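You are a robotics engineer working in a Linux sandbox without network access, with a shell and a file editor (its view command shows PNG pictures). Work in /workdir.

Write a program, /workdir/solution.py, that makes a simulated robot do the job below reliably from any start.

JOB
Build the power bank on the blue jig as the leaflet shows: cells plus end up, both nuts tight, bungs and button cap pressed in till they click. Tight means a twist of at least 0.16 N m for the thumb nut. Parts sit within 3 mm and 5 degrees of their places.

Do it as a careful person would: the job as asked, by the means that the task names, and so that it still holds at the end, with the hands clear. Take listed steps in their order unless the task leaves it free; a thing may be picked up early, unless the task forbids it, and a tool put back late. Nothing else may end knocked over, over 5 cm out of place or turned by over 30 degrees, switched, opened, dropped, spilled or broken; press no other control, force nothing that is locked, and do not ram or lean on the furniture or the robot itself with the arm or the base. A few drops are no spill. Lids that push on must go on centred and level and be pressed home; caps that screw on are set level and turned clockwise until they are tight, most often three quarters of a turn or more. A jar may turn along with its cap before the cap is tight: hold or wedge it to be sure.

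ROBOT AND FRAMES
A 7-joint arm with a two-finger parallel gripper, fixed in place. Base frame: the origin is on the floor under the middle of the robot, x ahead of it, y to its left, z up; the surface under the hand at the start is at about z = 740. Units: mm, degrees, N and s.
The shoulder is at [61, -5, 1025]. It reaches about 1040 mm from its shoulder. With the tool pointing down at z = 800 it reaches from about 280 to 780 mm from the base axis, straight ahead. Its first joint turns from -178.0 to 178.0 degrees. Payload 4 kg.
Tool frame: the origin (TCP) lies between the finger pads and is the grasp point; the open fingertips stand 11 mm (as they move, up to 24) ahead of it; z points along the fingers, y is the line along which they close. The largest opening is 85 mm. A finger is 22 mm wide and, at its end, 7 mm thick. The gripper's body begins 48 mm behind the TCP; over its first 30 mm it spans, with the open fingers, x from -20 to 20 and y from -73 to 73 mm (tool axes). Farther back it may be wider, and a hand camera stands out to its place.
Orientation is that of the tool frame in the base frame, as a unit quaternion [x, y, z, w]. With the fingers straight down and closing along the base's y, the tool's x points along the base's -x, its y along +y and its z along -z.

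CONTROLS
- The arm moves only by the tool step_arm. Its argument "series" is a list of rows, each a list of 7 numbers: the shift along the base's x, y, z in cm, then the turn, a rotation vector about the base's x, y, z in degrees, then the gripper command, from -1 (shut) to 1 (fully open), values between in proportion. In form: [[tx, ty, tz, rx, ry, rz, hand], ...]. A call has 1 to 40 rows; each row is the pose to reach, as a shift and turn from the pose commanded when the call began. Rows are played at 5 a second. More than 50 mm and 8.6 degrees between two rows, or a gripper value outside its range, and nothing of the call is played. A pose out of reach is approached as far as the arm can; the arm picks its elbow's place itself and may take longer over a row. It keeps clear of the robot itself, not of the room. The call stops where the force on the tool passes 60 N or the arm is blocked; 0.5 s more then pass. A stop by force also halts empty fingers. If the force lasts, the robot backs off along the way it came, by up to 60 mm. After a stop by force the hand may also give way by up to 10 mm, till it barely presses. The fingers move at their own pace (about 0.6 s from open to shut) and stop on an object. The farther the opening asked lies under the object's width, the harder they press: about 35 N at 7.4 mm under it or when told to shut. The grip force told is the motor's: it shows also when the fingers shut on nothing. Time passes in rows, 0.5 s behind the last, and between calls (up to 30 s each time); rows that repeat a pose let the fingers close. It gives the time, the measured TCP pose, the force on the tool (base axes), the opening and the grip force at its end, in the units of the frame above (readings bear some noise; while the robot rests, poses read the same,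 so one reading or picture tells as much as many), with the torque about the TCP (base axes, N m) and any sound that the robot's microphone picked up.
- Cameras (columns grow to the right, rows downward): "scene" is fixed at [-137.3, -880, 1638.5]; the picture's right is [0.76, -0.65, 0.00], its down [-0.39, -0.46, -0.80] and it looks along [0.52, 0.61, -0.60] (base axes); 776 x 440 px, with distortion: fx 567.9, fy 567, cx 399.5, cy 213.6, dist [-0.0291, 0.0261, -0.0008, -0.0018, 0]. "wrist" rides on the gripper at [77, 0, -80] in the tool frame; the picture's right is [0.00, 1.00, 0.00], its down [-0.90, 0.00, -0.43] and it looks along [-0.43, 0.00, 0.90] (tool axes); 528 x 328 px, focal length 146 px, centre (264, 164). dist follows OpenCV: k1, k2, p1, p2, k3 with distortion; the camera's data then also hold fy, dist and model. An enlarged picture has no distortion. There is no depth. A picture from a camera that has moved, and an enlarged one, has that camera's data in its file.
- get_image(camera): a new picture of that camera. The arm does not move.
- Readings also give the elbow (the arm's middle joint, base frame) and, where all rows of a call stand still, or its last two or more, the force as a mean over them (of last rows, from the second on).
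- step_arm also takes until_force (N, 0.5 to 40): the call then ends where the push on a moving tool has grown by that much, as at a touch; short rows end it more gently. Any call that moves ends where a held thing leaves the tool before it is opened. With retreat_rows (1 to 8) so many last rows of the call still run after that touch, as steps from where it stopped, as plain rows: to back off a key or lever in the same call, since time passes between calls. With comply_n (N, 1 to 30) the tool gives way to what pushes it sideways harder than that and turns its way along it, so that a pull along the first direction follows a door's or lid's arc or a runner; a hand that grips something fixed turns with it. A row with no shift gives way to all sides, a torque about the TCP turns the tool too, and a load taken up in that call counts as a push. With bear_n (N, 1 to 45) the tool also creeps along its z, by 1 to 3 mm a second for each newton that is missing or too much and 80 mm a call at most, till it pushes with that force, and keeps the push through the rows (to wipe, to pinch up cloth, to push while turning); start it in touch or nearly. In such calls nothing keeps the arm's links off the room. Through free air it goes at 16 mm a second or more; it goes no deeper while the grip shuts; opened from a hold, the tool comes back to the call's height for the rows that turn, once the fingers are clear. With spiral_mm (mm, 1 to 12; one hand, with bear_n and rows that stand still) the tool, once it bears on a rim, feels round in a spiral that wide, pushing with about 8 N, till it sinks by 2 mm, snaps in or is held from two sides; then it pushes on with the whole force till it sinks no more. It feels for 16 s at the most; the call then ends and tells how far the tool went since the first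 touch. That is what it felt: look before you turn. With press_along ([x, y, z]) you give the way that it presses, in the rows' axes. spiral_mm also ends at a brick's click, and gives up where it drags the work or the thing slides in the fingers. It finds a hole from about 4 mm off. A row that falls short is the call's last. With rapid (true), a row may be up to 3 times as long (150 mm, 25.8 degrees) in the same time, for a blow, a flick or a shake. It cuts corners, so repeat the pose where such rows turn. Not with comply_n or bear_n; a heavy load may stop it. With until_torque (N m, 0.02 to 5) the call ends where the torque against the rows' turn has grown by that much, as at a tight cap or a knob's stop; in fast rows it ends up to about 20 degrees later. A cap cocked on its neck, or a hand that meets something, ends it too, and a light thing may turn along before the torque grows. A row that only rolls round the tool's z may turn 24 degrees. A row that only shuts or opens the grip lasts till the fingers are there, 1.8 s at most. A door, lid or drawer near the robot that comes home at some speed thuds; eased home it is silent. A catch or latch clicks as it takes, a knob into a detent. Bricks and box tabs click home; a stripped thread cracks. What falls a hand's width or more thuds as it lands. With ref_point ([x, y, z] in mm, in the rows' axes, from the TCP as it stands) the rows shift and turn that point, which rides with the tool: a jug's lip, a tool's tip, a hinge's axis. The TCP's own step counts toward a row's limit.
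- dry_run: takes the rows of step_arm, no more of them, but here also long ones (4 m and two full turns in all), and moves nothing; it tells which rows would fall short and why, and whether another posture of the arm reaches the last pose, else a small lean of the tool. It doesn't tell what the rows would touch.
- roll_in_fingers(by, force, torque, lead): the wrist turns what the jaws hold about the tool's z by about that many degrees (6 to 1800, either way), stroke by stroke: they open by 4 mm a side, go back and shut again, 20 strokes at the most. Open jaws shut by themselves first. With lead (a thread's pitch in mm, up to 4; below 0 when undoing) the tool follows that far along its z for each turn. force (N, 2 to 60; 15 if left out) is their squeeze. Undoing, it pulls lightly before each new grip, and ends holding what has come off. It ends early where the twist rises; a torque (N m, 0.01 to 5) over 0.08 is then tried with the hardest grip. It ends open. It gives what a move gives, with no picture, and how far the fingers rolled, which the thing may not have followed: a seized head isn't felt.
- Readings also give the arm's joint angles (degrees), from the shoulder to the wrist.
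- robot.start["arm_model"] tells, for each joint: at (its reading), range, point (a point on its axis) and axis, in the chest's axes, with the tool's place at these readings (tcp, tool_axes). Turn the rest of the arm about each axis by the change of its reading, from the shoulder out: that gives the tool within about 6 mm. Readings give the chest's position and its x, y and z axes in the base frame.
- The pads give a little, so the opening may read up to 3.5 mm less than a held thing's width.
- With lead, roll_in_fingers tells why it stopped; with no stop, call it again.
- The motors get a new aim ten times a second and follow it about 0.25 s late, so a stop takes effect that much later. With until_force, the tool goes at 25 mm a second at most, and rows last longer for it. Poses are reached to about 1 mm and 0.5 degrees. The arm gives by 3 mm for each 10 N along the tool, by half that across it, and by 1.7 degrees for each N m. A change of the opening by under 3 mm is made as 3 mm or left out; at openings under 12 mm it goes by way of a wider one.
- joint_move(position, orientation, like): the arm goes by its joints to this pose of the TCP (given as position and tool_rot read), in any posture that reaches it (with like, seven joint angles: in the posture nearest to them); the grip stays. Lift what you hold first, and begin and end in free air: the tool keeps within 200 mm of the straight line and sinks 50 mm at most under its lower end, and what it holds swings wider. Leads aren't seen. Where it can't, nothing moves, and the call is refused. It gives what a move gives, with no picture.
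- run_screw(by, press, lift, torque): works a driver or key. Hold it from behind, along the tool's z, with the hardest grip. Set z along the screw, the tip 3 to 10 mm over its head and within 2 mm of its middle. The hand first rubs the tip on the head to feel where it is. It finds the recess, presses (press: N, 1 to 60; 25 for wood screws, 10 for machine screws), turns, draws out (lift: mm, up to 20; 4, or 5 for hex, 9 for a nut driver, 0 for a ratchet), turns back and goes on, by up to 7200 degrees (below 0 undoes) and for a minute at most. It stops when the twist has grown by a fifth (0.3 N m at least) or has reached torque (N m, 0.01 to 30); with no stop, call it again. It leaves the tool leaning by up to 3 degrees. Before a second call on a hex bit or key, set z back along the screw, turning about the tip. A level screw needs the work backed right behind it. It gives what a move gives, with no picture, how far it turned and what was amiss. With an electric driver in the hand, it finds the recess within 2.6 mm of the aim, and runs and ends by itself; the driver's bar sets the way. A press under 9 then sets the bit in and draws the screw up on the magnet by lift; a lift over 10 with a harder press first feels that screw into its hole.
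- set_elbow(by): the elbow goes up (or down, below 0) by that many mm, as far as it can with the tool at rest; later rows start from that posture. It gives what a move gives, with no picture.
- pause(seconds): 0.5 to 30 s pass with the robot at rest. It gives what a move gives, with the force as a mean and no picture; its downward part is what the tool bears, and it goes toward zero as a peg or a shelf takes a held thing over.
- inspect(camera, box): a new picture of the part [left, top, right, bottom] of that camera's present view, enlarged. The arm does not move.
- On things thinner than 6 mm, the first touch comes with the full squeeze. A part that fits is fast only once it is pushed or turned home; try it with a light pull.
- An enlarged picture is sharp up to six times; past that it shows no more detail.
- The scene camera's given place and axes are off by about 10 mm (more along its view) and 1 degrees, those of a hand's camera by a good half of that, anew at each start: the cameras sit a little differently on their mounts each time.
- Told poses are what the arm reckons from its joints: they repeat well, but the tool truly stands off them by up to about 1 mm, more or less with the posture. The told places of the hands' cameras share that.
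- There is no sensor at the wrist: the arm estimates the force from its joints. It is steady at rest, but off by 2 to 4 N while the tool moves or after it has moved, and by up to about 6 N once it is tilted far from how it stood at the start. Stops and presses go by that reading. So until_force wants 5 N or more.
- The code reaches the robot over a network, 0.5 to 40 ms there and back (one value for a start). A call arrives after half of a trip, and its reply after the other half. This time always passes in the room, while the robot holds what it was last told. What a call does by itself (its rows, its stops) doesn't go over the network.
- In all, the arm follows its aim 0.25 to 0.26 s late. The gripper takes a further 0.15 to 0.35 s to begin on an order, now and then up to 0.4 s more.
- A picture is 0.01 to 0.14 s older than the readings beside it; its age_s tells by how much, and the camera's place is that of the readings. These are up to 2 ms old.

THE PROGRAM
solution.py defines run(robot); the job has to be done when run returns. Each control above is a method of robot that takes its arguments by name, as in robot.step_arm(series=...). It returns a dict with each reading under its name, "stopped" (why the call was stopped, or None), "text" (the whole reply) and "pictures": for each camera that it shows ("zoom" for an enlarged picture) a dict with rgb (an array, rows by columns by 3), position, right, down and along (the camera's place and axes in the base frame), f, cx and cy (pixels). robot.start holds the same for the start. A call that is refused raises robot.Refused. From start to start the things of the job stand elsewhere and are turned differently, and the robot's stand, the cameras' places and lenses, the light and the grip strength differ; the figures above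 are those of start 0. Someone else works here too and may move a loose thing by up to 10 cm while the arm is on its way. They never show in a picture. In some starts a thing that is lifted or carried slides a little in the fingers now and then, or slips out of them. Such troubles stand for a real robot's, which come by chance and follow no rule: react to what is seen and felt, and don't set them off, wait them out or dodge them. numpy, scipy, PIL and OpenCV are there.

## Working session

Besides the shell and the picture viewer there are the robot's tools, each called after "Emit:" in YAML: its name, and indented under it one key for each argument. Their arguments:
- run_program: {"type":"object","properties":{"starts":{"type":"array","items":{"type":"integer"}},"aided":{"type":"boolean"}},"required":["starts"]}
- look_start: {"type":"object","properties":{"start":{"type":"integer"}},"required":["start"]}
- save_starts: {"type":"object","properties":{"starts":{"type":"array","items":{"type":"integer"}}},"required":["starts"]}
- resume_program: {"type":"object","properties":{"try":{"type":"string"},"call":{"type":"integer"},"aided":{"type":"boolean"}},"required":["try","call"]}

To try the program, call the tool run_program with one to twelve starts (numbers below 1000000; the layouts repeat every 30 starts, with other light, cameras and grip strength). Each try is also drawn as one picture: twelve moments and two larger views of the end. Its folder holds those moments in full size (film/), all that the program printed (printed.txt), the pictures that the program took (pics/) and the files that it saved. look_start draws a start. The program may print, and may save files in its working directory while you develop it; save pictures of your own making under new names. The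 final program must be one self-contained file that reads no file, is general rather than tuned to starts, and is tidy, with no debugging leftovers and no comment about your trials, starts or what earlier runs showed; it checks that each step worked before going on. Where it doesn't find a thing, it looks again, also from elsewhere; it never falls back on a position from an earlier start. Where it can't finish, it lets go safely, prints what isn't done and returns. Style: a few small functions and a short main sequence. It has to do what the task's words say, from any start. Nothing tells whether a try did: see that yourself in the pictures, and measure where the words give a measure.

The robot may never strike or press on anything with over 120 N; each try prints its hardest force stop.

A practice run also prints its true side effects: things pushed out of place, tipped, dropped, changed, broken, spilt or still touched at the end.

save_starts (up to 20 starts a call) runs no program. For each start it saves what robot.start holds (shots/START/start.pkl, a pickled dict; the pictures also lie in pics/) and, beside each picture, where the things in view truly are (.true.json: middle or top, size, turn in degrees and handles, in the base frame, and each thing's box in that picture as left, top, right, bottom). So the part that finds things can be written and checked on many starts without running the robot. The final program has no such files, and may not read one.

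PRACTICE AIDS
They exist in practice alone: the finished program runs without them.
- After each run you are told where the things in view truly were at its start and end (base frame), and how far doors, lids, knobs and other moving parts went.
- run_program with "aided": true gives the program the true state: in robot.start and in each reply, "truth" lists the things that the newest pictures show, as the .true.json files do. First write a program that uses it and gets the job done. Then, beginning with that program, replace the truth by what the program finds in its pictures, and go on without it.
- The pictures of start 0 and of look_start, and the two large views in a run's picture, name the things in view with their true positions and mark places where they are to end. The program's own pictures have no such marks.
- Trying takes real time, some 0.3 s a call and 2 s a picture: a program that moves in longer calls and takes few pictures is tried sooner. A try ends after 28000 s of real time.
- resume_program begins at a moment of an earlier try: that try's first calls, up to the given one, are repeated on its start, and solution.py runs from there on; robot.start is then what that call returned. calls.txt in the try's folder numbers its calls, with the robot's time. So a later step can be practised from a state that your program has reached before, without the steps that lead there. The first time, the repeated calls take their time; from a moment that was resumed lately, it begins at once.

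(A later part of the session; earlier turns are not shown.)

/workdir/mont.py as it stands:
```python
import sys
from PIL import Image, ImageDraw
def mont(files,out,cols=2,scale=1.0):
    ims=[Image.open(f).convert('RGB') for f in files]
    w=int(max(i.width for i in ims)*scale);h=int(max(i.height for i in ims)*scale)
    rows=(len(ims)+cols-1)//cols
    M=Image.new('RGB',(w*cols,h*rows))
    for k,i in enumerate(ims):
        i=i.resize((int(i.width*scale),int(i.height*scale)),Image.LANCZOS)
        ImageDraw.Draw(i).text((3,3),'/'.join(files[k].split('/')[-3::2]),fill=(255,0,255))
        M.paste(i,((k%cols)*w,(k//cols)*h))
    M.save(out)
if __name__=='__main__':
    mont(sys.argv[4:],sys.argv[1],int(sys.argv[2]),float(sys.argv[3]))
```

View /tmp/m.png

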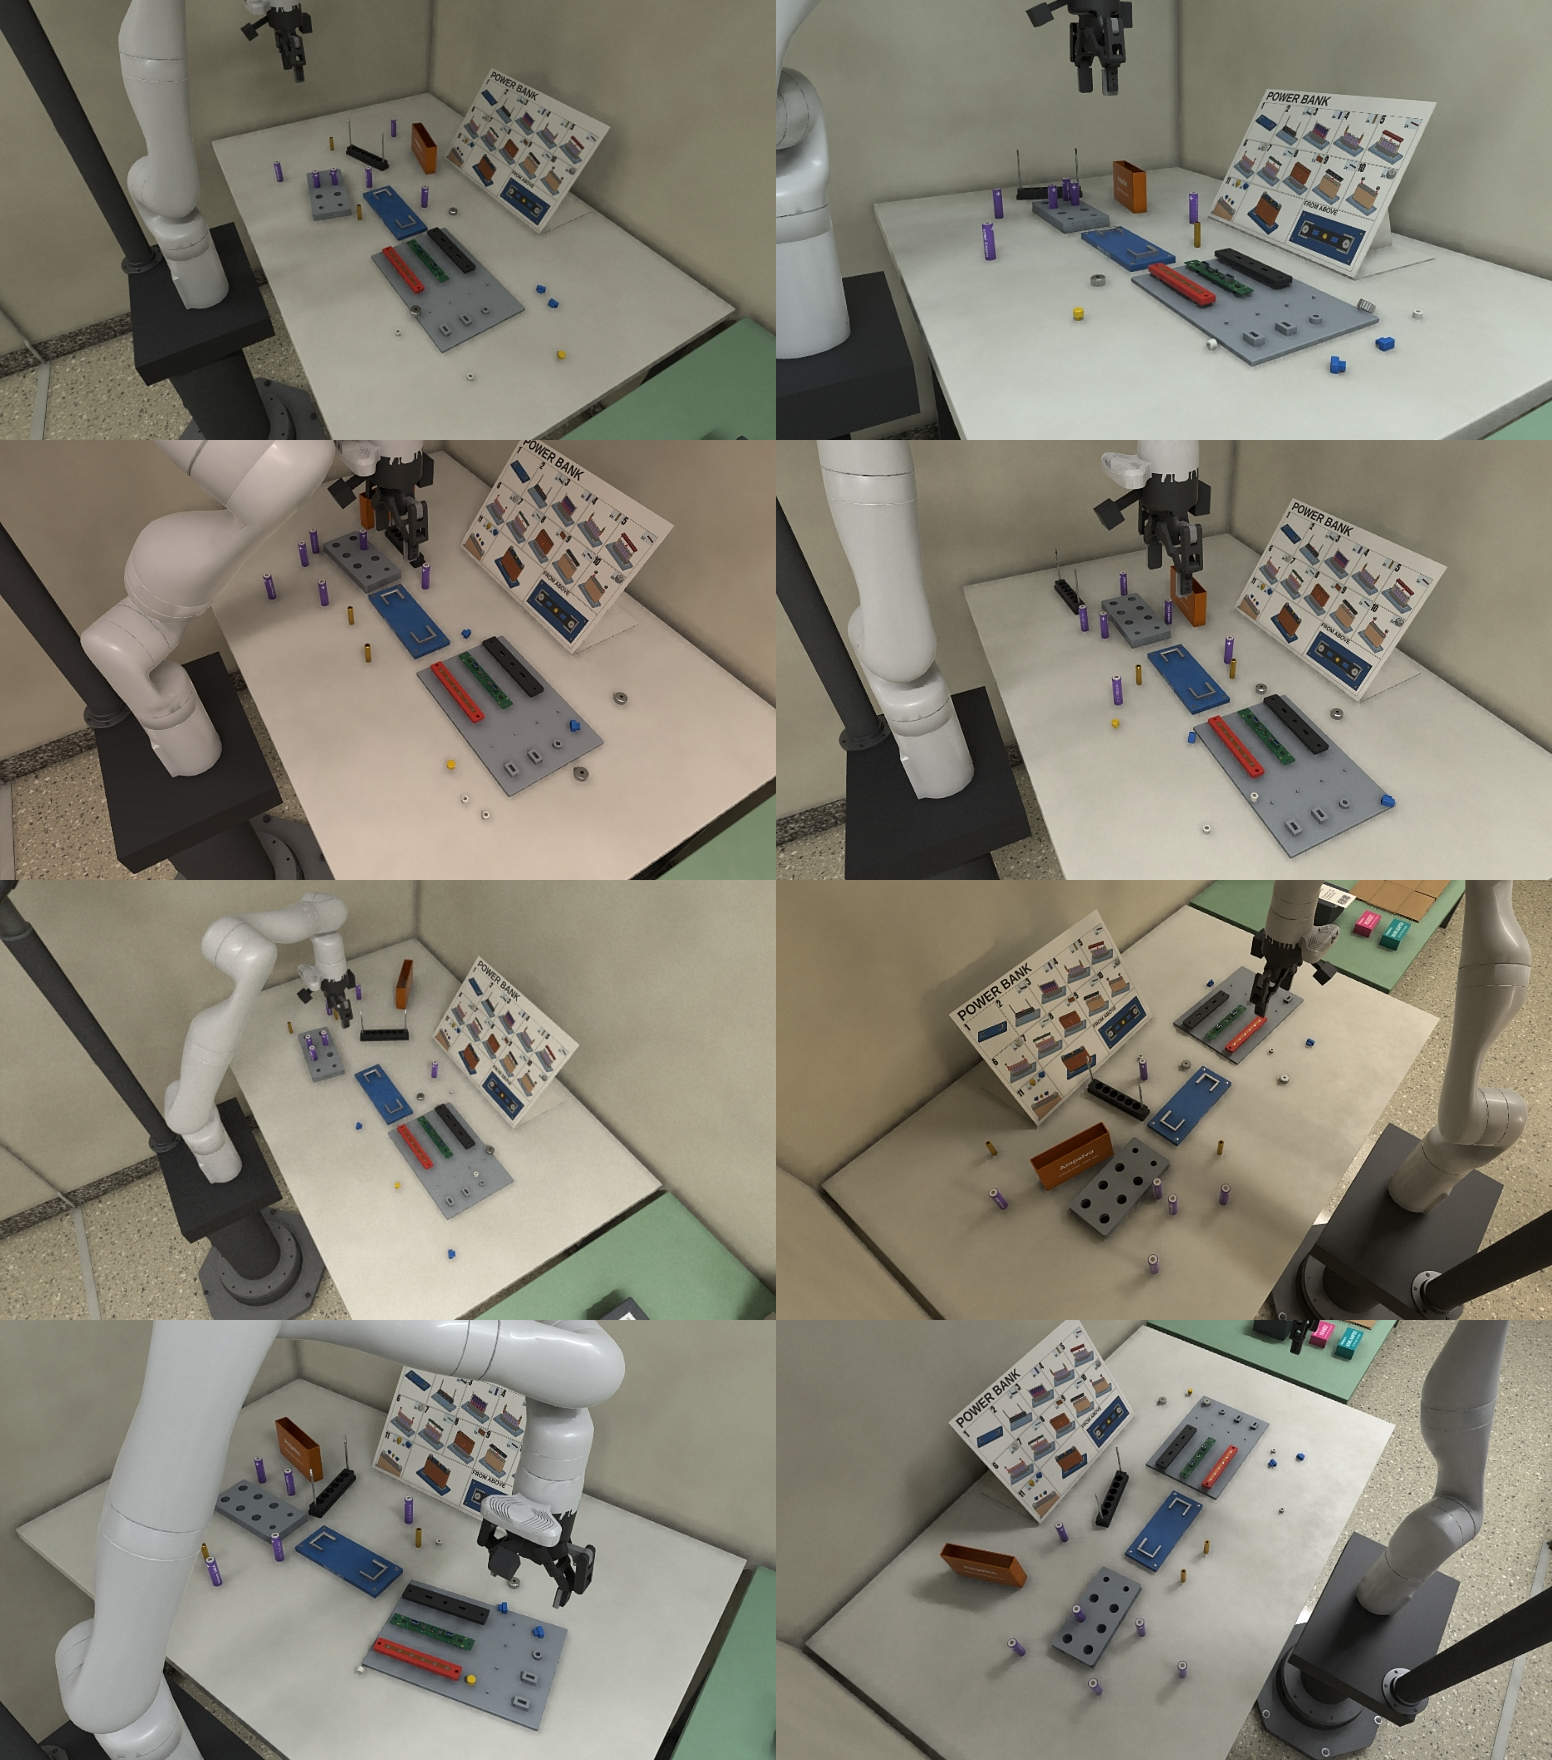

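View /tmp/m2.png

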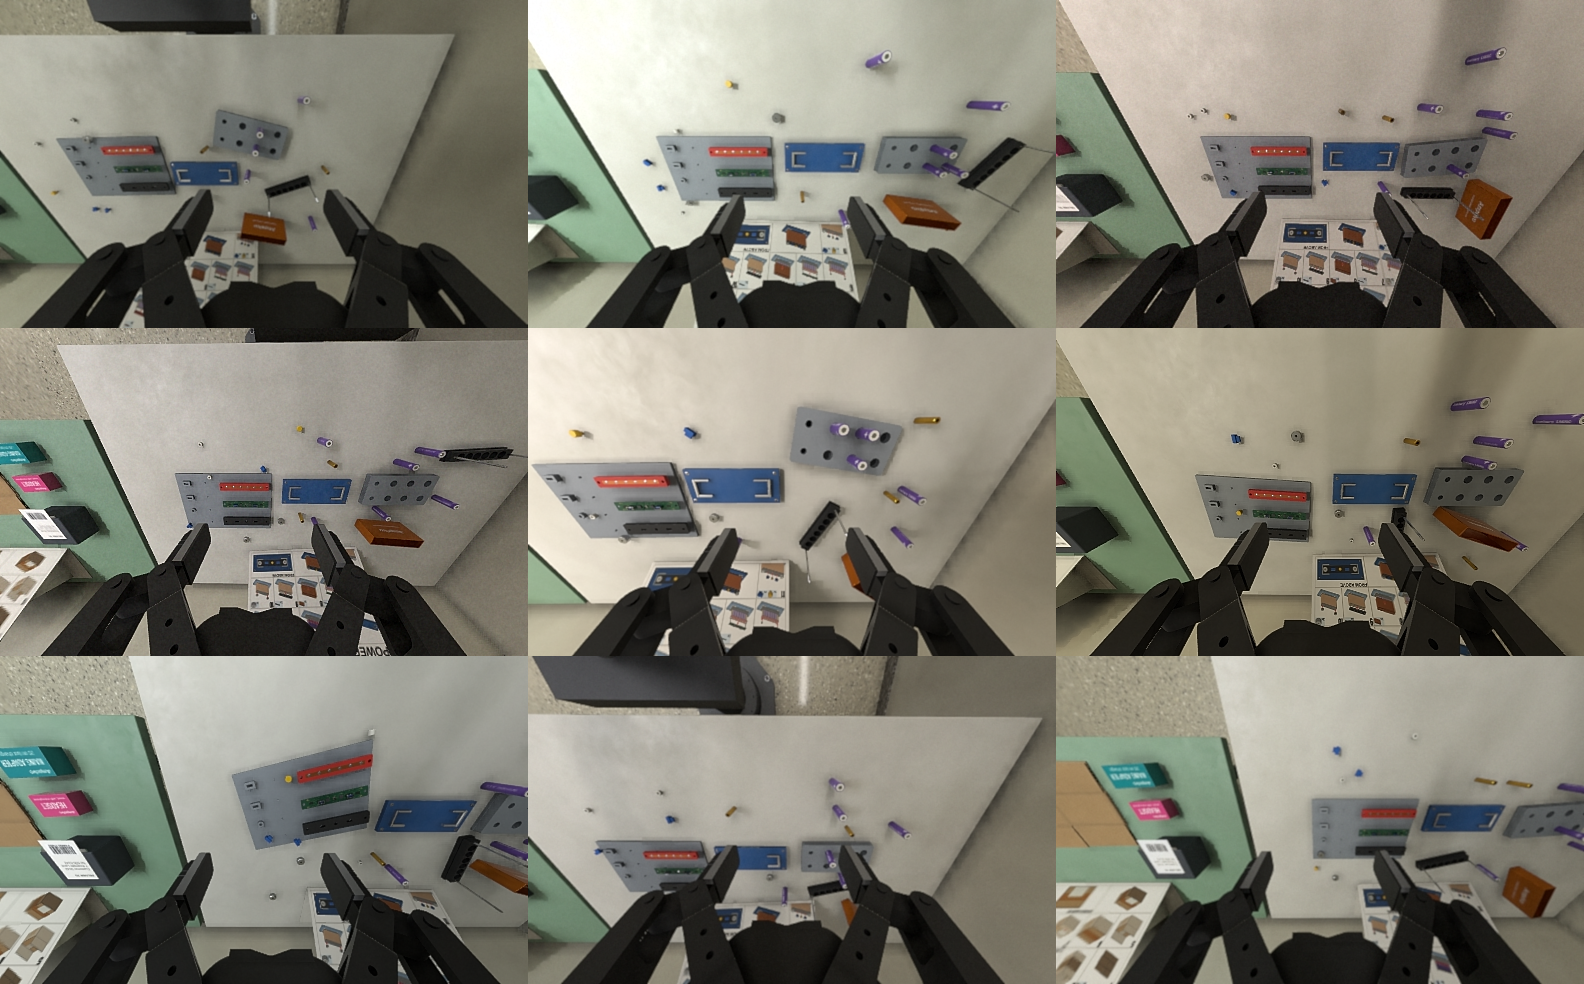

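```bash
cd /workdir; cat > devlog.py <<'E'
"""Development wrapper: records every call and reply."""
import pickle, os, time, numpy as np
class Logged:
    def __init__(self, robot):
        self._r=robot; self.start=robot.start; self.Refused=robot.Refused; self.log=[('start',{},robot.start)]; self.t0=time.time()
    def __getattr__(self,name):
        f=getattr(self._r,name)
        def call(**kw):
            r=f(**kw); self.log.append((name,kw,r)); return r
        return call
    def save(self):
        import cv2
        out=[]
        for n,kw,r in self.log:
            r=dict(r); r['pictures']={k:{**v,'rgb':cv2.imencode('.png',v['rgb'])[1]} for k,v in r.get('pictures',{}).items()}
            out.append((n,kw,r))
        pickle.dump(out,open('log.pkl','wb'))
        print('real time',round(time.time()-self.t0),'calls',len(out),'pics',sum(len(r['pictures']) for _,_,r in out))
def load(d):
    import cv2
    L=pickle.load(open(d+'/log.pkl','rb'))
    for n,kw,r in L:
        for v in r['pictures'].values(): v['rgb']=cv2.imdecode(v['rgb'],1)
    return L
E
cat > exp.py <<'E'
import numpy as np
from scipy.spatial.transform import Rotation as Rot
DOWN=Rot.from_quat([0,1,0,0])
def down(yaw,tilt=0):
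    "yaw: heading of the tool's x (camera side); tilt about tool y"
    return Rot.from_euler('z',yaw-180,degrees=True)*DOWN*Rot.from_euler('y',tilt,degrees=True)
class A:
    def __init__(s,robot): s.r=robot; s.st=robot.start; s.hand=1
    @property
    def p(s): return np.array(s.st['position'])
    @property
    def R(s): return Rot.from_quat(s.st['tool_rot'])
    def go(s,p=None,R=None,hand=None,step=40,**kw):
        if hand is not None: s.hand=hand
        d=np.zeros(3) if p is None else np.array(p)-s.p
        rv=np.zeros(3) if R is None else np.degrees((R*s.R.inv()).as_rotvec())
        n=int(max(np.linalg.norm(d)/step, np.linalg.norm(rv)/7,0))+1
        rows=[list(d*k/n/10)+list(rv*k/n)+[s.hand] for k in range(1,n+1)]
        s.st=s.r.step_arm(series=(rows+[rows[-1]])[:40],**kw); return s.st
    def jm(s,p,R,like=None):
        kw=dict(like=like) if like is not None else {}
        s.st=s.r.joint_move(position=list(map(float,p)),orientation=list(R.as_quat()),**kw); return s.st
    def zoom(s,P,w=88):
        R=s.R; c=s.p+R.apply([77,0,-80]); d=R.inv().apply(np.array(P)-c)
        z=d@[-.4309,0,.9024]; u=264+145.6*d[1]/z; v=164+145.6*(d@[-.9024,0,-.4309])/z
        h=w*328/528
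        u=np.clip(u,w/2,528-w/2); v=np.clip(v,h/2,328-h/2)
        return s.r.inspect(camera='wrist',box=[u-w/2,v-h/2,u+w/2,v+h/2])
E
cat > solution.py <<'E'
import sys,os,time
sys.path.insert(0,'/workdir')
import numpy as np
from devlog import Logged
from exp import *
def run(robot):
    print(os.getcwd())
    r=Logged(robot); a=A(r)
    try:
        J=np.array([550,0,752.])
        print(a.jm([550,0,950],down(0),[0,20,0,90,0,70,0])['text'])
        g=r.get_image(camera='wrist'); print(g['text'],[t['name'] for t in g['truth']])
        for yaw in (0,60,120,60,0,-60,-120,-60):
            a.go([550,0,900],down(yaw)); print(yaw,a.p,a.st['joint angles'])
            if yaw in(0,120,-120): z=a.zoom(J,200)
        print(z['text'],z.keys())
        a.go([550,0,900],down(0))
        for d in ([.3,0,0],[.3,0,0],[-.3,0,0],[0,.3,0],[0,.3,0],[0,-.6,0],[0,0,-1],[1,1,0]):
            p=a.p; a.go(p+d); print(d,(a.p-p).round(2),a.st['wrist_force'])
        a.go([400,-120,880],down(0))
        for h in (1,0.5,0,-0.5,-0.75,-1):
            a.go(hand=h); a.go(); print(h,a.st['opening'],a.st['grip_force'])
            a.zoom(a.p+[0,0,-10],150 if h>0 else 88)
    finally: r.save()
E
```

```text
(no output)
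```

Emit:
run_program:
  starts: [0]
  aided: true

```text
start 0: the program ran to its end; ended at 52 s after 42 calls; force stops 0; side effects: none; picture: runs/005_start0/film.png
truly, at the start (base frame, mm): cell cradle middle [664.0, 197.0, 800.0], turned 82.0 degrees; round cell middle [382.0, 340.0, 772.0], turned -86.0 degrees; round cell middle [500.0, 301.0, 780.0], turned -44.0 degrees; round cell middle [415.0, 104.0, 772.0], turned -63.0 degrees; round cell middle [707.0, 442.0, 772.0], turned 127.0 degrees; round cell middle [611.0, 250.0, 772.0], turned 109.0 degrees; round cell middle [648.0, 33.0, 772.0], turned 83.0 degrees; brass pillar middle [681.0, 88.0, 763.0], turned -151.0 degrees; nylon spacer middle [453.0, -226.0, 744.0], turned 102.0 degrees; brass pillar middle [550.0, 344.0, 771.0], turned 15.0 degrees; nylon spacer middle [473.0, -243.0, 746.0], turned -87.0 degrees; contact bar middle [523.0, -220.0, 760.0], turned -90.0 degrees; booster board middle [588.0, -220.0, 762.0], turned -90.0 degrees; case sleeve middle [755.0, 313.0, 785.0], turned -90.0 degrees; port lid middle [653.0, -220.0, 760.0], turned -90.0 degrees; thumb nut middle [750.0, -232.0, 746.0], turned 7.0 degrees
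truly, at the end (base frame, mm): cell cradle middle [664.0, 197.0, 800.0], turned 82.0 degrees; round cell middle [382.0, 340.0, 772.0], turned -86.0 degrees; round cell middle [500.0, 301.0, 780.0], turned -44.0 degrees; round cell middle [415.0, 104.0, 772.0], turned -63.0 degrees; round cell middle [707.0, 442.0, 772.0], turned 127.0 degrees; round cell middle [648.0, 33.0, 772.0], turned 83.0 degrees; brass pillar middle [681.0, 88.0, 763.0], turned -151.0 degrees; nylon spacer middle [453.0, -226.0, 744.0], turned 102.0 degrees; brass pillar middle [550.0, 344.0, 771.0], turned 15.0 degrees; nylon spacer middle [473.0, -243.0, 746.0], turned -87.0 degrees; contact bar middle [523.0, -220.0, 760.0], turned -90.0 degrees; booster board middle [588.0, -220.0, 762.0], turned -90.0 degrees; case sleeve middle [755.0, 313.0, 785.0], turned -90.0 degrees; port lid middle [653.0, -220.0, 760.0], turned -90.0 degrees; thumb nut middle [750.0, -232.0, 746.0], turned 7.0 degrees; thumb nut middle [662.0, -432.0, 754.0], turned 27.0 degrees
/workdir/runs/005_start0
time_s: 8.0
position: [550.1, -0.3, 949.9]
tool_rot: [1.0, 0.0, 0.0, 0.0]
wrist_force: [-0.2, -0.2, 1.3]
wrist_torque: [0.0, 0.09, -0.15]
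opening: 85.2
grip_force: 0.0
joint angles: [3.1, 29.1, 5.0, 85.9, -2.7, 65.1, 2.5]
elbow: [265.0, 6.0, 1392.1]
chest position: [-0.1, -0.1, 1024.6]
chest axes: [[1.0, 0.0, 0.0], [0.0, 1.0, 0.0], [0.0, 0.0, 1.0]]
taken ['cell cradle', 'round cell', 'round cell', 'round cell', 'round cell', 'round cell', 'round cell', 'brass pillar', 'nylon spacer', 'brass pillar', 'nylon spacer', 'contact bar', 'booster board', 'case sleeve', 'port lid', 'thumb nut']
0 [5.505e+02 4.000e-01 9.002e+02] [2.9, 32.4, 4.7, 90.4, -3.0, 57.3, 2.6]
60 [ 5.491e+02 -4.000e-01  8.993e+02] [-7.2, 33.1, -11.0, 90.2, 7.1, 57.4, 54.2]
120 [5.504e+02 3.000e-01 9.009e+02] [-15.8, 35.0, -25.2, 89.8, 16.7, 58.7, 105.8]
60 [ 5.500e+02 -1.000e-01  8.997e+02] [-6.5, 33.1, -9.9, 90.0, 6.3, 57.5, 54.7]
0 [5.502e+02 2.000e-01 9.000e+02] [2.9, 32.4, 5.2, 90.5, -3.7, 57.2, 3.6]
-60 [ 5.500e+02 -1.000e-01  9.001e+02] [13.1, 33.2, 20.8, 90.8, -13.1, 58.5, -48.9]
-120 [5.501e+02 1.000e-01 8.994e+02] [22.3, 35.6, 36.0, 91.3, -23.0, 60.8, -100.0]
-60 [549.5  -0.  900.5] [12.7, 33.1, 20.1, 90.9, -12.7, 58.5, -48.5]
2.64 times; it has an f, cx and cy of its own dict_keys(['stopped', 'text', '2.64 times; it has an f, cx and cy of its own', 'truth', 'pictures'])
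[0.3, 0, 0] [-0.1  0.2 -0.1] [-0.3, -0.2, 0.9]
[0.3, 0, 0] [ 0.  -0.1  0. ] [-0.4, -0.2, 0.9]
[-0.3, 0, 0] [0. 0. 0.] [-0.4, -0.2, 0.9]
[0, 0.3, 0] [0.  0.1 0. ] [-0.4, -0.3, 0.8]
[0, 0.3, 0] [0.9 0.6 0. ] [-0.7, -0.2, 0.4]
[0, -0.6, 0] [-0.7 -0.9  0. ] [0.0, 0.1, 0.0]
[0, 0, -1] [ 0.2  0.1 -1.3] [-0.4, 0.4, 0.1]
[1, 1, 0] [1.1 1.  0.2] [-0.7, 0.2, 0.2]
1 85.2 0.0
0.5 64.0 0.1
0 42.0 0.0
-0.5 21.2 0.0
-0.75 10.0 0.0
-1 0.0 25.9
real time 40 calls 43 pics 13
```

```bash
cd /workdir; ls runs/005_start0; cat runs/005_start0/printed.txt
```

```text
calls.txt
film
film.png
log.pkl
pics
printed.txt
solution.py
/workdir/runs/005_start0
time_s: 8.0
position: [550.1, -0.3, 949.9]
tool_rot: [1.0, 0.0, 0.0, 0.0]
wrist_force: [-0.2, -0.2, 1.3]
wrist_torque: [0.0, 0.09, -0.15]
opening: 85.2
grip_force: 0.0
joint angles: [3.1, 29.1, 5.0, 85.9, -2.7, 65.1, 2.5]
elbow: [265.0, 6.0, 1392.1]
chest position: [-0.1, -0.1, 1024.6]
chest axes: [[1.0, 0.0, 0.0], [0.0, 1.0, 0.0], [0.0, 0.0, 1.0]]
taken ['cell cradle', 'round cell', 'round cell', 'round cell', 'round cell', 'round cell', 'round cell', 'brass pillar', 'nylon spacer', 'brass pillar', 'nylon spacer', 'contact bar', 'booster board', 'case sleeve', 'port lid', 'thumb nut']
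0 [5.505e+02 4.000e-01 9.002e+02] [2.9, 32.4, 4.7, 90.4, -3.0, 57.3, 2.6]
60 [ 5.491e+02 -4.000e-01  8.993e+02] [-7.2, 33.1, -11.0, 90.2, 7.1, 57.4, 54.2]
120 [5.504e+02 3.000e-01 9.009e+02] [-15.8, 35.0, -25.2, 89.8, 16.7, 58.7, 105.8]
60 [ 5.500e+02 -1.000e-01  8.997e+02] [-6.5, 33.1, -9.9, 90.0, 6.3, 57.5, 54.7]
0 [5.502e+02 2.000e-01 9.000e+02] [2.9, 32.4, 5.2, 90.5, -3.7, 57.2, 3.6]
-60 [ 5.500e+02 -1.000e-01  9.001e+02] [13.1, 33.2, 20.8, 90.8, -13.1, 58.5, -48.9]
-120 [5.501e+02 1.000e-01 8.994e+02] [22.3, 35.6, 36.0, 91.3, -23.0, 60.8, -100.0]
-60 [549.5  -0.  900.5] [12.7, 33.1, 20.1, 90.9, -12.7, 58.5, -48.5]
2.64 times; it has an f, cx and cy of its own dict_keys(['stopped', 'text', '2.64 times; it has an f, cx and cy of its own', 'truth', 'pictures'])
[0.3, 0, 0] [-0.1  0.2 -0.1] [-0.3, -0.2, 0.9]
[0.3, 0, 0] [ 0.  -0.1  0. ] [-0.4, -0.2, 0.9]
[-0.3, 0, 0] [0. 0. 0.] [-0.4, -0.2, 0.9]
[0, 0.3, 0] [0.  0.1 0. ] [-0.4, -0.3, 0.8]
[0, 0.3, 0] [0.9 0.6 0. ] [-0.7, -0.2, 0.4]
[0, -0.6, 0] [-0.7 -0.9  0. ] [0.0, 0.1, 0.0]
[0, 0, -1] [ 0.2  0.1 -1.3] [-0.4, 0.4, 0.1]
[1, 1, 0] [1.1 1.  0.2] [-0.7, 0.2, 0.2]
1 85.2 0.0
0.5 64.0 0.1
0 42.0 0.0
-0.5 21.2 0.0
-0.75 10.0 0.0
-1 0.0 25.9
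real time 40 calls 43 pics 13
```

```bash
cd /workdir; python3 mont.py /tmp/m.png 3 1 $(ls runs/005_start0/pics/*.png | tail -n 11 | grep -v 020); python3 -c "
from devlog import load
import numpy as np
from scipy.spatial.transform import Rotation as Rot
L=load('runs/005_start0'); st=None
for n,kw,r in L:
    if 'position' in r: st=r
    for k,v in r['pictures'].items():
        if k=='scene': continue
        R=Rot.from_quat(st['tool_rot'])
        print(n,kw.get('box'),R.inv().apply(v['position']-st['position']).round(1),R.inv().apply(v['along']).round(4),R.inv().apply(v['right']).round(4),v['f'],v['cx'],v['cy'])
"
```

```text
start None [ 77.9   0.9 -79.6] [-0.4309 -0.0011  0.9024] [-4.0e-04  1.0e+00  1.1e-03] 145.6 264.0 164.0
get_image None [ 76.2  -0.9 -80. ] [-4.297e-01  8.000e-04  9.029e-01] [ 0.e+00  1.e+00 -9.e-04] 145.6 264.0 164.0
inspect [np.float64(164.2433537048742), np.float64(84.60348556800989), np.float64(364.2433537048742), np.float64(208.84590981043414)] [ 75.8  -1.1 -79.7] [-4.297e-01  5.000e-04  9.030e-01] [-5.e-04  1.e+00 -8.e-04] 384.4 263.5 209.7
inspect [np.float64(163.36033127931785), np.float64(83.99987007344484), np.float64(363.36033127931785), np.float64(208.2422943158691)] [ 78.5  -0.2 -79.8] [-4.317e-01 -6.000e-04  9.020e-01] [-1.000e-04  9.999e-01  6.000e-04] 384.4 265.6 211.3
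inspect [np.float64(164.66228894968873), np.float64(84.47093659847769), np.float64(364.66228894968873), np.float64(208.71336084090194)] [ 75.7  -0.9 -79.8] [-4.288e-01 -2.000e-04  9.034e-01] [-6.e-04  1.e+00 -0.e+00] 384.4 262.2 209.9
inspect [np.float64(163.93234018902365), np.float64(84.53967222791826), np.float64(363.93234018902365), np.float64(208.7820964703425)] [ 76.6   1.4 -79.8] [-0.4303 -0.0014  0.9027] [-0.      1.      0.0016] 384.3 264.3 209.8
inspect [np.float64(189.00002545362685), np.float64(156.50830274428174), np.float64(339.00002545362685), np.float64(249.69012092609992)] [ 75.9  -0.8 -79.8] [-0.4299  0.0016  0.9028] [ 0.0012  1.     -0.0011] 512.5 264.0 26.4
inspect [np.float64(189.00002545362685), np.float64(156.50830274428174), np.float64(339.00002545362685), np.float64(249.69012092609992)] [ 75.9  -0.8 -79.8] [-0.4299  0.0016  0.9028] [ 0.0012  1.     -0.001 ] 512.5 264.0 26.4
inspect [np.float64(220.00002545362685), np.float64(175.7658785018575), np.float64(308.00002545362685), np.float64(230.43254516852417)] [ 75.9  -0.8 -79.7] [-0.4299  0.0016  0.9028] [ 0.0012  1.     -0.001 ] 873.7 264.0 -70.6
inspect [np.float64(220.00002545362685), np.float64(175.7658785018575), np.float64(308.00002545362685), np.float64(230.43254516852417)] [ 75.9  -0.8 -79.8] [-0.4299  0.0016  0.9028] [ 0.0012  1.     -0.0011] 873.7 264.0 -70.6
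inspect [np.float64(220.00002545362685), np.float64(175.7658785018575), np.float64(308.00002545362685), np.float64(230.43254516852417)] [ 75.9  -0.8 -79.8] [-0.4299  0.0016  0.9028] [ 0.0012  1.     -0.0011] 873.7 264.0 -70.6
inspect [np.float64(220.00002545362685), np.float64(175.7658785018575), np.float64(308.00002545362685), np.float64(230.43254516852417)] [ 75.9  -0.8 -79.8] [-0.4299  0.0016  0.9028] [ 0.0012  1.     -0.0011] 873.7 264.0 -70.6
```

View /tmp/m.png

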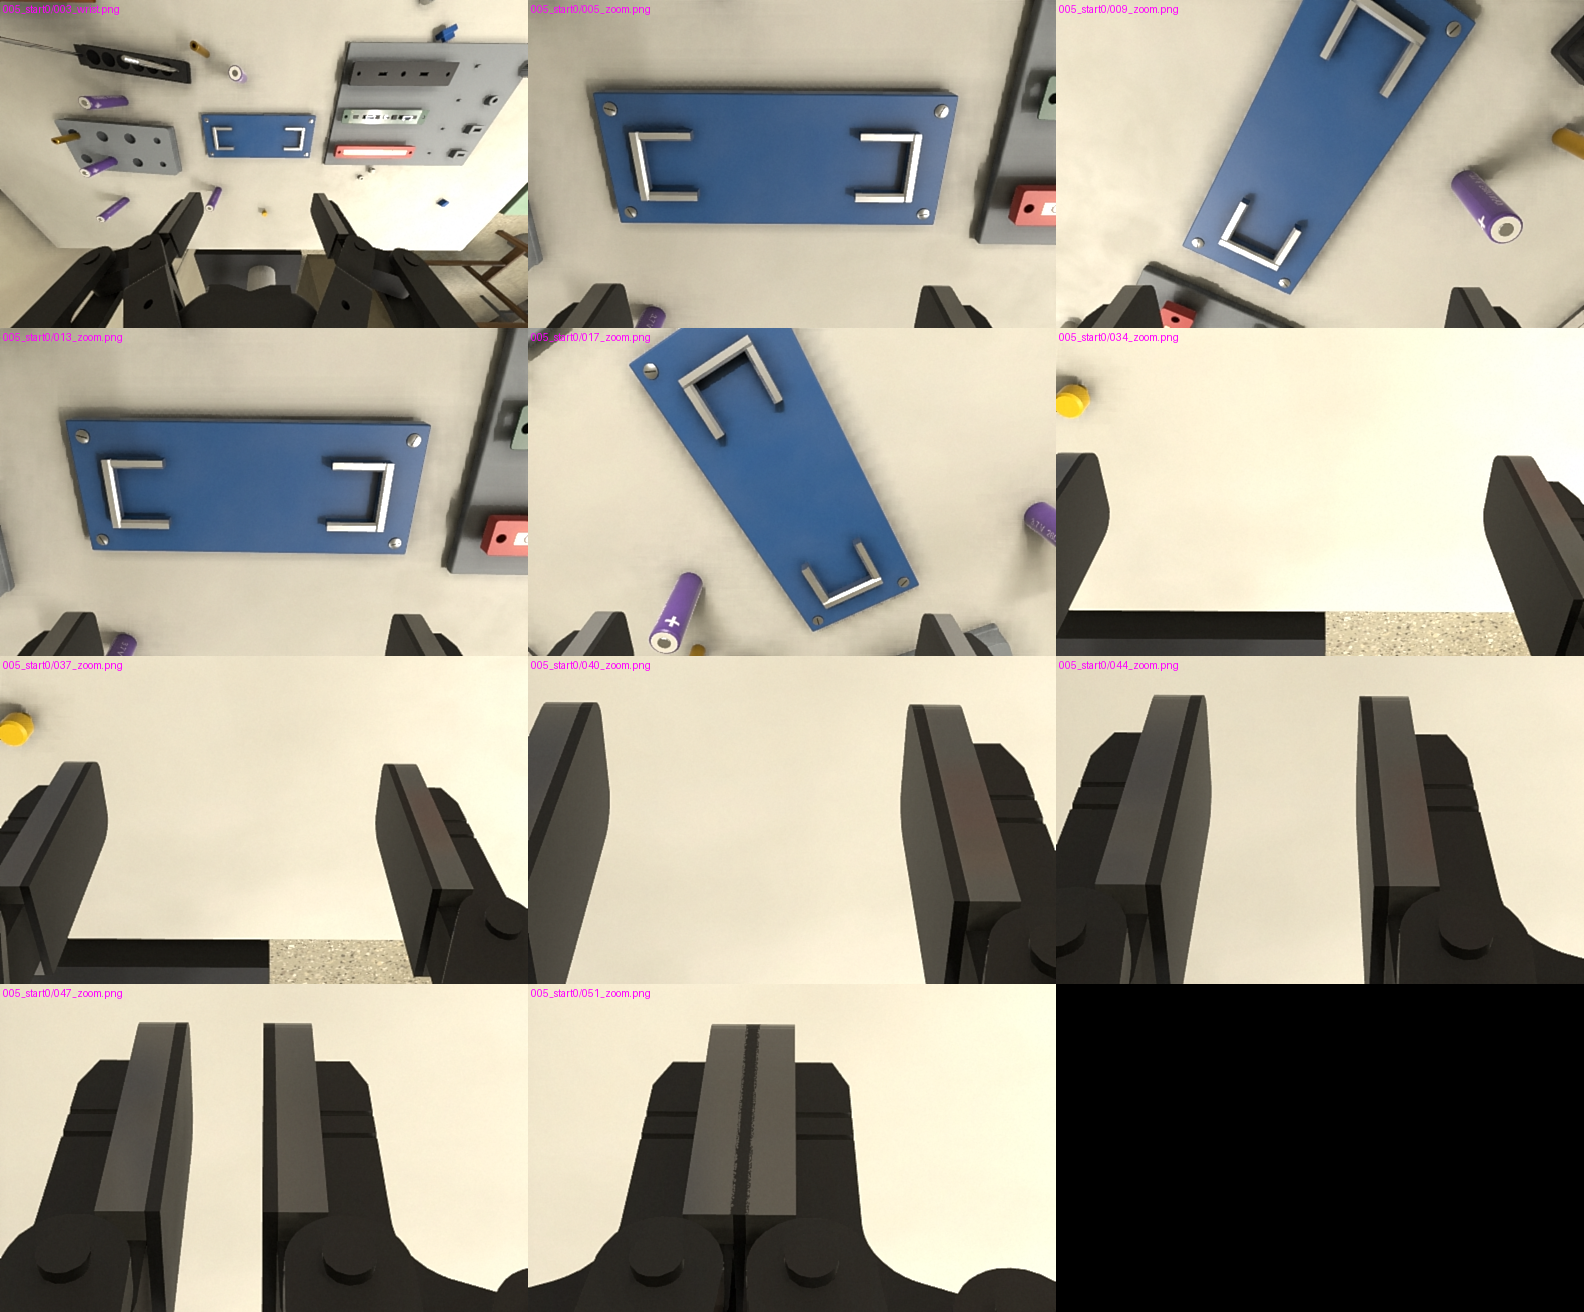

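```bash
cd /workdir; cat > solution.py <<'E'
import sys,os,time
sys.path.insert(0,'/workdir')
import numpy as np
from devlog import Logged
from exp import *
def view(a,P,yaw,tilt,dist,w,off=(0,0,0)):
    R=down(yaw,tilt)
    c=np.array(P)-dist*R.apply([-.4309,0,.9024])+R.apply(off)
    p=c-R.apply([77,0,-80])
    if p[2]<a.p[2]-30: a.go([p[0],p[1],a.p[2]],R)
    elif p[2]>a.p[2]+30: a.go([a.p[0],a.p[1],p[2]])
    a.go(p,R)
    a.zoom(P,w); print(len(a.r.log)-1,P,yaw,tilt,a.p.round(),a.st['stopped'])
def run(robot):
    r=Logged(robot); a=A(r)
    try:
        J=[550,0,752.]
        a.jm([550,0,950],down(0),[0,20,0,90,0,70,0])
        for yaw,tilt,d in ((0,0,200),(0,25,200),(0,-15,200),(0,0,300),(80,0,240),(80,25,240),(150,10,240),(80,0,300),(0,0,240),(-80,0,240),(-80,25,240),(-150,10,240),(-80,-15,260)):
            view(a,J,yaw,tilt,d,(200*230/d if abs(yaw)<30 else 260*230/d))
        a.go([550,0,930],down(0))
        for P in ([523,-220,765],[588,-220,760],[653,-220,764]):
            view(a,P,0,25,170,170)
            view(a,P,0,-10,170,170)
            view(a,[P[0],P[1]+55,P[2]],0,10,150,88)
        view(a,[588,-220,760],0,25,150,88)
        view(a,[653,-220,760],0,25,150,88)
        for yaw in (0,-80):
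            view(a,[705,-275,745],yaw,10,165,88)
            view(a,[750,-232,745],yaw,10,165,88)
        for yaw in (-80,0):
            view(a,[570,-400,750],yaw,10,200,150)
        for yaw in (0,80):
            view(a,[463,-235,745],yaw,10,165,88)
        a.go([450,-200,930]);a.go([380,0,930],down(0))
        for yaw,t in ((0,0),(-80,-15)):
            view(a,[345,-5,750],yaw,t,170,88)
        a.go([450,0,960],down(0));a.go([664,197,960])
        for yaw,t in ((0,25),(0,0),(-80,10),(-150,10)):
            view(a,[664,197,790],yaw,t,270,150)
        for yaw,t in ((-150,0),(-80,0),(0,0)):
            view(a,[655,130,860],yaw,t,170,88)
        for yaw,t in ((0,25),(-80,10),(-150,10)):
            view(a,[755,313,820],yaw,t,240,150)
        a.go([650,100,960])
        for yaw,t in ((-150,-10),(-80,0)):
            view(a,[665,60,790],yaw,t,200,88)
    finally: r.save()
E
```

```text
(no output)
```

Emit:
run_program:
  starts: [0]

```text
start 0: the program ran to its end; ended at 136 s after 109 calls; force stops 0; side effects: none; picture: runs/006_start0/film.png
truly, at the start (base frame, mm): cell cradle middle [664.0, 197.0, 800.0], turned 82.0 degrees; round cell middle [382.0, 340.0, 772.0], turned -86.0 degrees; round cell middle [500.0, 301.0, 780.0], turned -44.0 degrees; round cell middle [415.0, 104.0, 772.0], turned -63.0 degrees; round cell middle [707.0, 442.0, 772.0], turned 127.0 degrees; round cell middle [611.0, 250.0, 772.0], turned 109.0 degrees; round cell middle [648.0, 33.0, 772.0], turned 83.0 degrees; brass pillar middle [681.0, 88.0, 763.0], turned -151.0 degrees; nylon spacer middle [453.0, -226.0, 744.0], turned 102.0 degrees; brass pillar middle [550.0, 344.0, 771.0], turned 15.0 degrees; nylon spacer middle [473.0, -243.0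, 746.0], turned -87.0 degrees; contact bar middle [523.0, -220.0, 760.0], turned -90.0 degrees; booster board middle [588.0, -220.0, 762.0], turned -90.0 degrees; case sleeve middle [755.0, 313.0, 785.0], turned -90.0 degrees; port lid middle [653.0, -220.0, 760.0], turned -90.0 degrees; thumb nut middle [750.0, -232.0, 746.0], turned 7.0 degrees
truly, at the end (base frame, mm): cell cradle middle [664.0, 197.0, 800.0], turned 82.0 degrees; round cell middle [382.0, 340.0, 772.0], turned -86.0 degrees; round cell middle [500.0, 301.0, 780.0], turned -44.0 degrees; round cell middle [415.0, 104.0, 772.0], turned -63.0 degrees; round cell middle [707.0, 442.0, 772.0], turned 127.0 degrees; round cell middle [611.0, 250.0, 772.0], turned 109.0 degrees; round cell middle [648.0, 33.0, 772.0], turned 83.0 degrees; brass pillar middle [681.0, 88.0, 763.0], turned -151.0 degrees; nylon spacer middle [453.0, -226.0, 744.0], turned 102.0 degrees; brass pillar middle [550.0, 344.0, 771.0], turned 15.0 degrees; nylon spacer middle [473.0, -243.0, 746.0], turned -87.0 degrees; contact bar middle [523.0, -220.0, 760.0], turned -90.0 degrees; booster board middle [588.0, -220.0, 762.0], turned -90.0 degrees; case sleeve middle [755.0, 313.0, 785.0], turned -90.0 degrees; port lid middle [653.0, -220.0, 760.0], turned -90.0 degrees; thumb nut middle [750.0, -232.0, 746.0], turned 7.0 degrees
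4 [550, 0, 752.0] 0 0 [560.   1. 853.] None
6 [550, 0, 752.0] 0 25 [516.  -0. 847.] None
8 [550, 0, 752.0] 0 -15 [585.  -0. 846.] None
11 [550, 0, 752.0] 0 0 [602.   0. 942.] None
14 [550, 0, 752.0] 80 0 [554.  25. 888.] None
16 [550, 0, 752.0] 80 25 [544. -33. 887.] None
18 [550, 0, 752.0] 150 10 [548.   2. 891.] None
21 [550, 0, 752.0] 80 0 [559.  51. 943.] None
24 [550, 0, 752.0] 0 0 [576.  -0. 888.] None
26 [550, 0, 752.0] -80 0 [555. -27. 889.] None
28 [550, 0, 752.0] -80 25 [544.  34. 887.] None
30 [550, 0, 752.0] -150 10 [548.  -2. 891.] None
32 [550, 0, 752.0] -80 -15 [562. -73. 892.] None
36 [523, -220, 765] 0 25 [ 489. -220.  830.] None
38 [523, -220, 765] 0 -10 [ 532. -220.  838.] None
40 [523, -165, 765] 0 10 [ 501. -165.  818.] None
42 [588, -220, 760] 0 25 [ 554. -221.  824.] None
44 [588, -220, 760] 0 -10 [ 597. -220.  833.] None
46 [588, -165, 760] 0 10 [ 566. -165.  813.] None
48 [653, -220, 764] 0 25 [ 619. -220.  829.] None
50 [653, -220, 764] 0 -10 [ 662. -220.  836.] None
52 [653, -165, 764] 0 10 [ 631. -165.  816.] None
54 [588, -220, 760] 0 25 [ 554. -221.  806.] None
56 [653, -220, 760] 0 25 [ 619. -218.  804.] None
58 [705, -275, 745] 0 10 [ 687. -276.  812.] None
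60 [750, -232, 745] 0 10 [ 732. -232.  812.] None
62 [705, -275, 745] -80 10 [ 702. -258.  813.] None
64 [750, -232, 745] -80 10 [ 746. -215.  812.] None
67 [570, -400, 750] -80 10 [ 568. -392.  850.] None
69 [570, -400, 750] 0 10 [ 562. -400.  851.] None
72 [463, -235, 745] 0 10 [ 446. -235.  812.] None
74 [463, -235, 745] 80 10 [ 460. -253.  812.] None
79 [345, -5, 750] 0 0 [341.  -5. 823.] None
81 [345, -5, 750] -80 -15 [348. -20. 822.] None
85 [664, 197, 790] 0 25 [629. 197. 955.] None
87 [664, 197, 790] 0 0 [704. 196. 954.] None
89 [664, 197, 790] -80 10 [666. 188. 958.] None
91 [664, 197, 790] -150 10 [655. 191. 958.] None
93 [655, 130, 860] -150 0 [659. 132. 933.] None
95 [655, 130, 860] -80 0 [654. 134. 933.] None
97 [655, 130, 860] 0 0 [652. 130. 934.] None
99 [755, 313, 820] 0 25 [720. 314. 955.] None
101 [755, 313, 820] -80 10 [738. 311. 956.] None
103 [755, 313, 820] -150 10 [737. 310. 956.] None
107 [665, 60, 790] -150 -10 [642.  47. 887.] None
109 [665, 60, 790] -80 0 [666.  51. 891.] None
real time 98 calls 110 pics 48
```

```bash
cd /workdir; cat > ml.py <<'E'
import sys,cv2,numpy as np
from devlog import load
def sheet(ims,labels,out,cols=3,scale=1.0):
    w,h=int(528*scale),int(328*scale); rows=(len(ims)+cols-1)//cols
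    M=np.zeros((rows*h,cols*w,3),np.uint8)
    for k,(im,l) in enumerate(zip(ims,labels)):
        im=cv2.resize(np.ascontiguousarray(im),(w,h),interpolation=cv2.INTER_AREA if scale<1 else cv2.INTER_CUBIC); cv2.putText(im,str(l),(3,14),0,.5,(255,0,255),1)
        M[k//cols*h:(k//cols+1)*h,k%cols*w:(k%cols+1)*w]=im
    cv2.imwrite(out,M[...,::-1])
if __name__=='__main__':
    L=load(sys.argv[1]); idx=[int(i) for i in sys.argv[4:]]
    sheet([list(L[i][2]['pictures'].values())[0]['rgb'] for i in idx],idx,'/tmp/m.png',int(sys.argv[2]),float(sys.argv[3]))
E
python3 ml.py runs/006_start0 3 1 36 40 42 46 48 52 54 56 67 81 87 89 93 97 99 101 107 109
```

```text
(no output)
```

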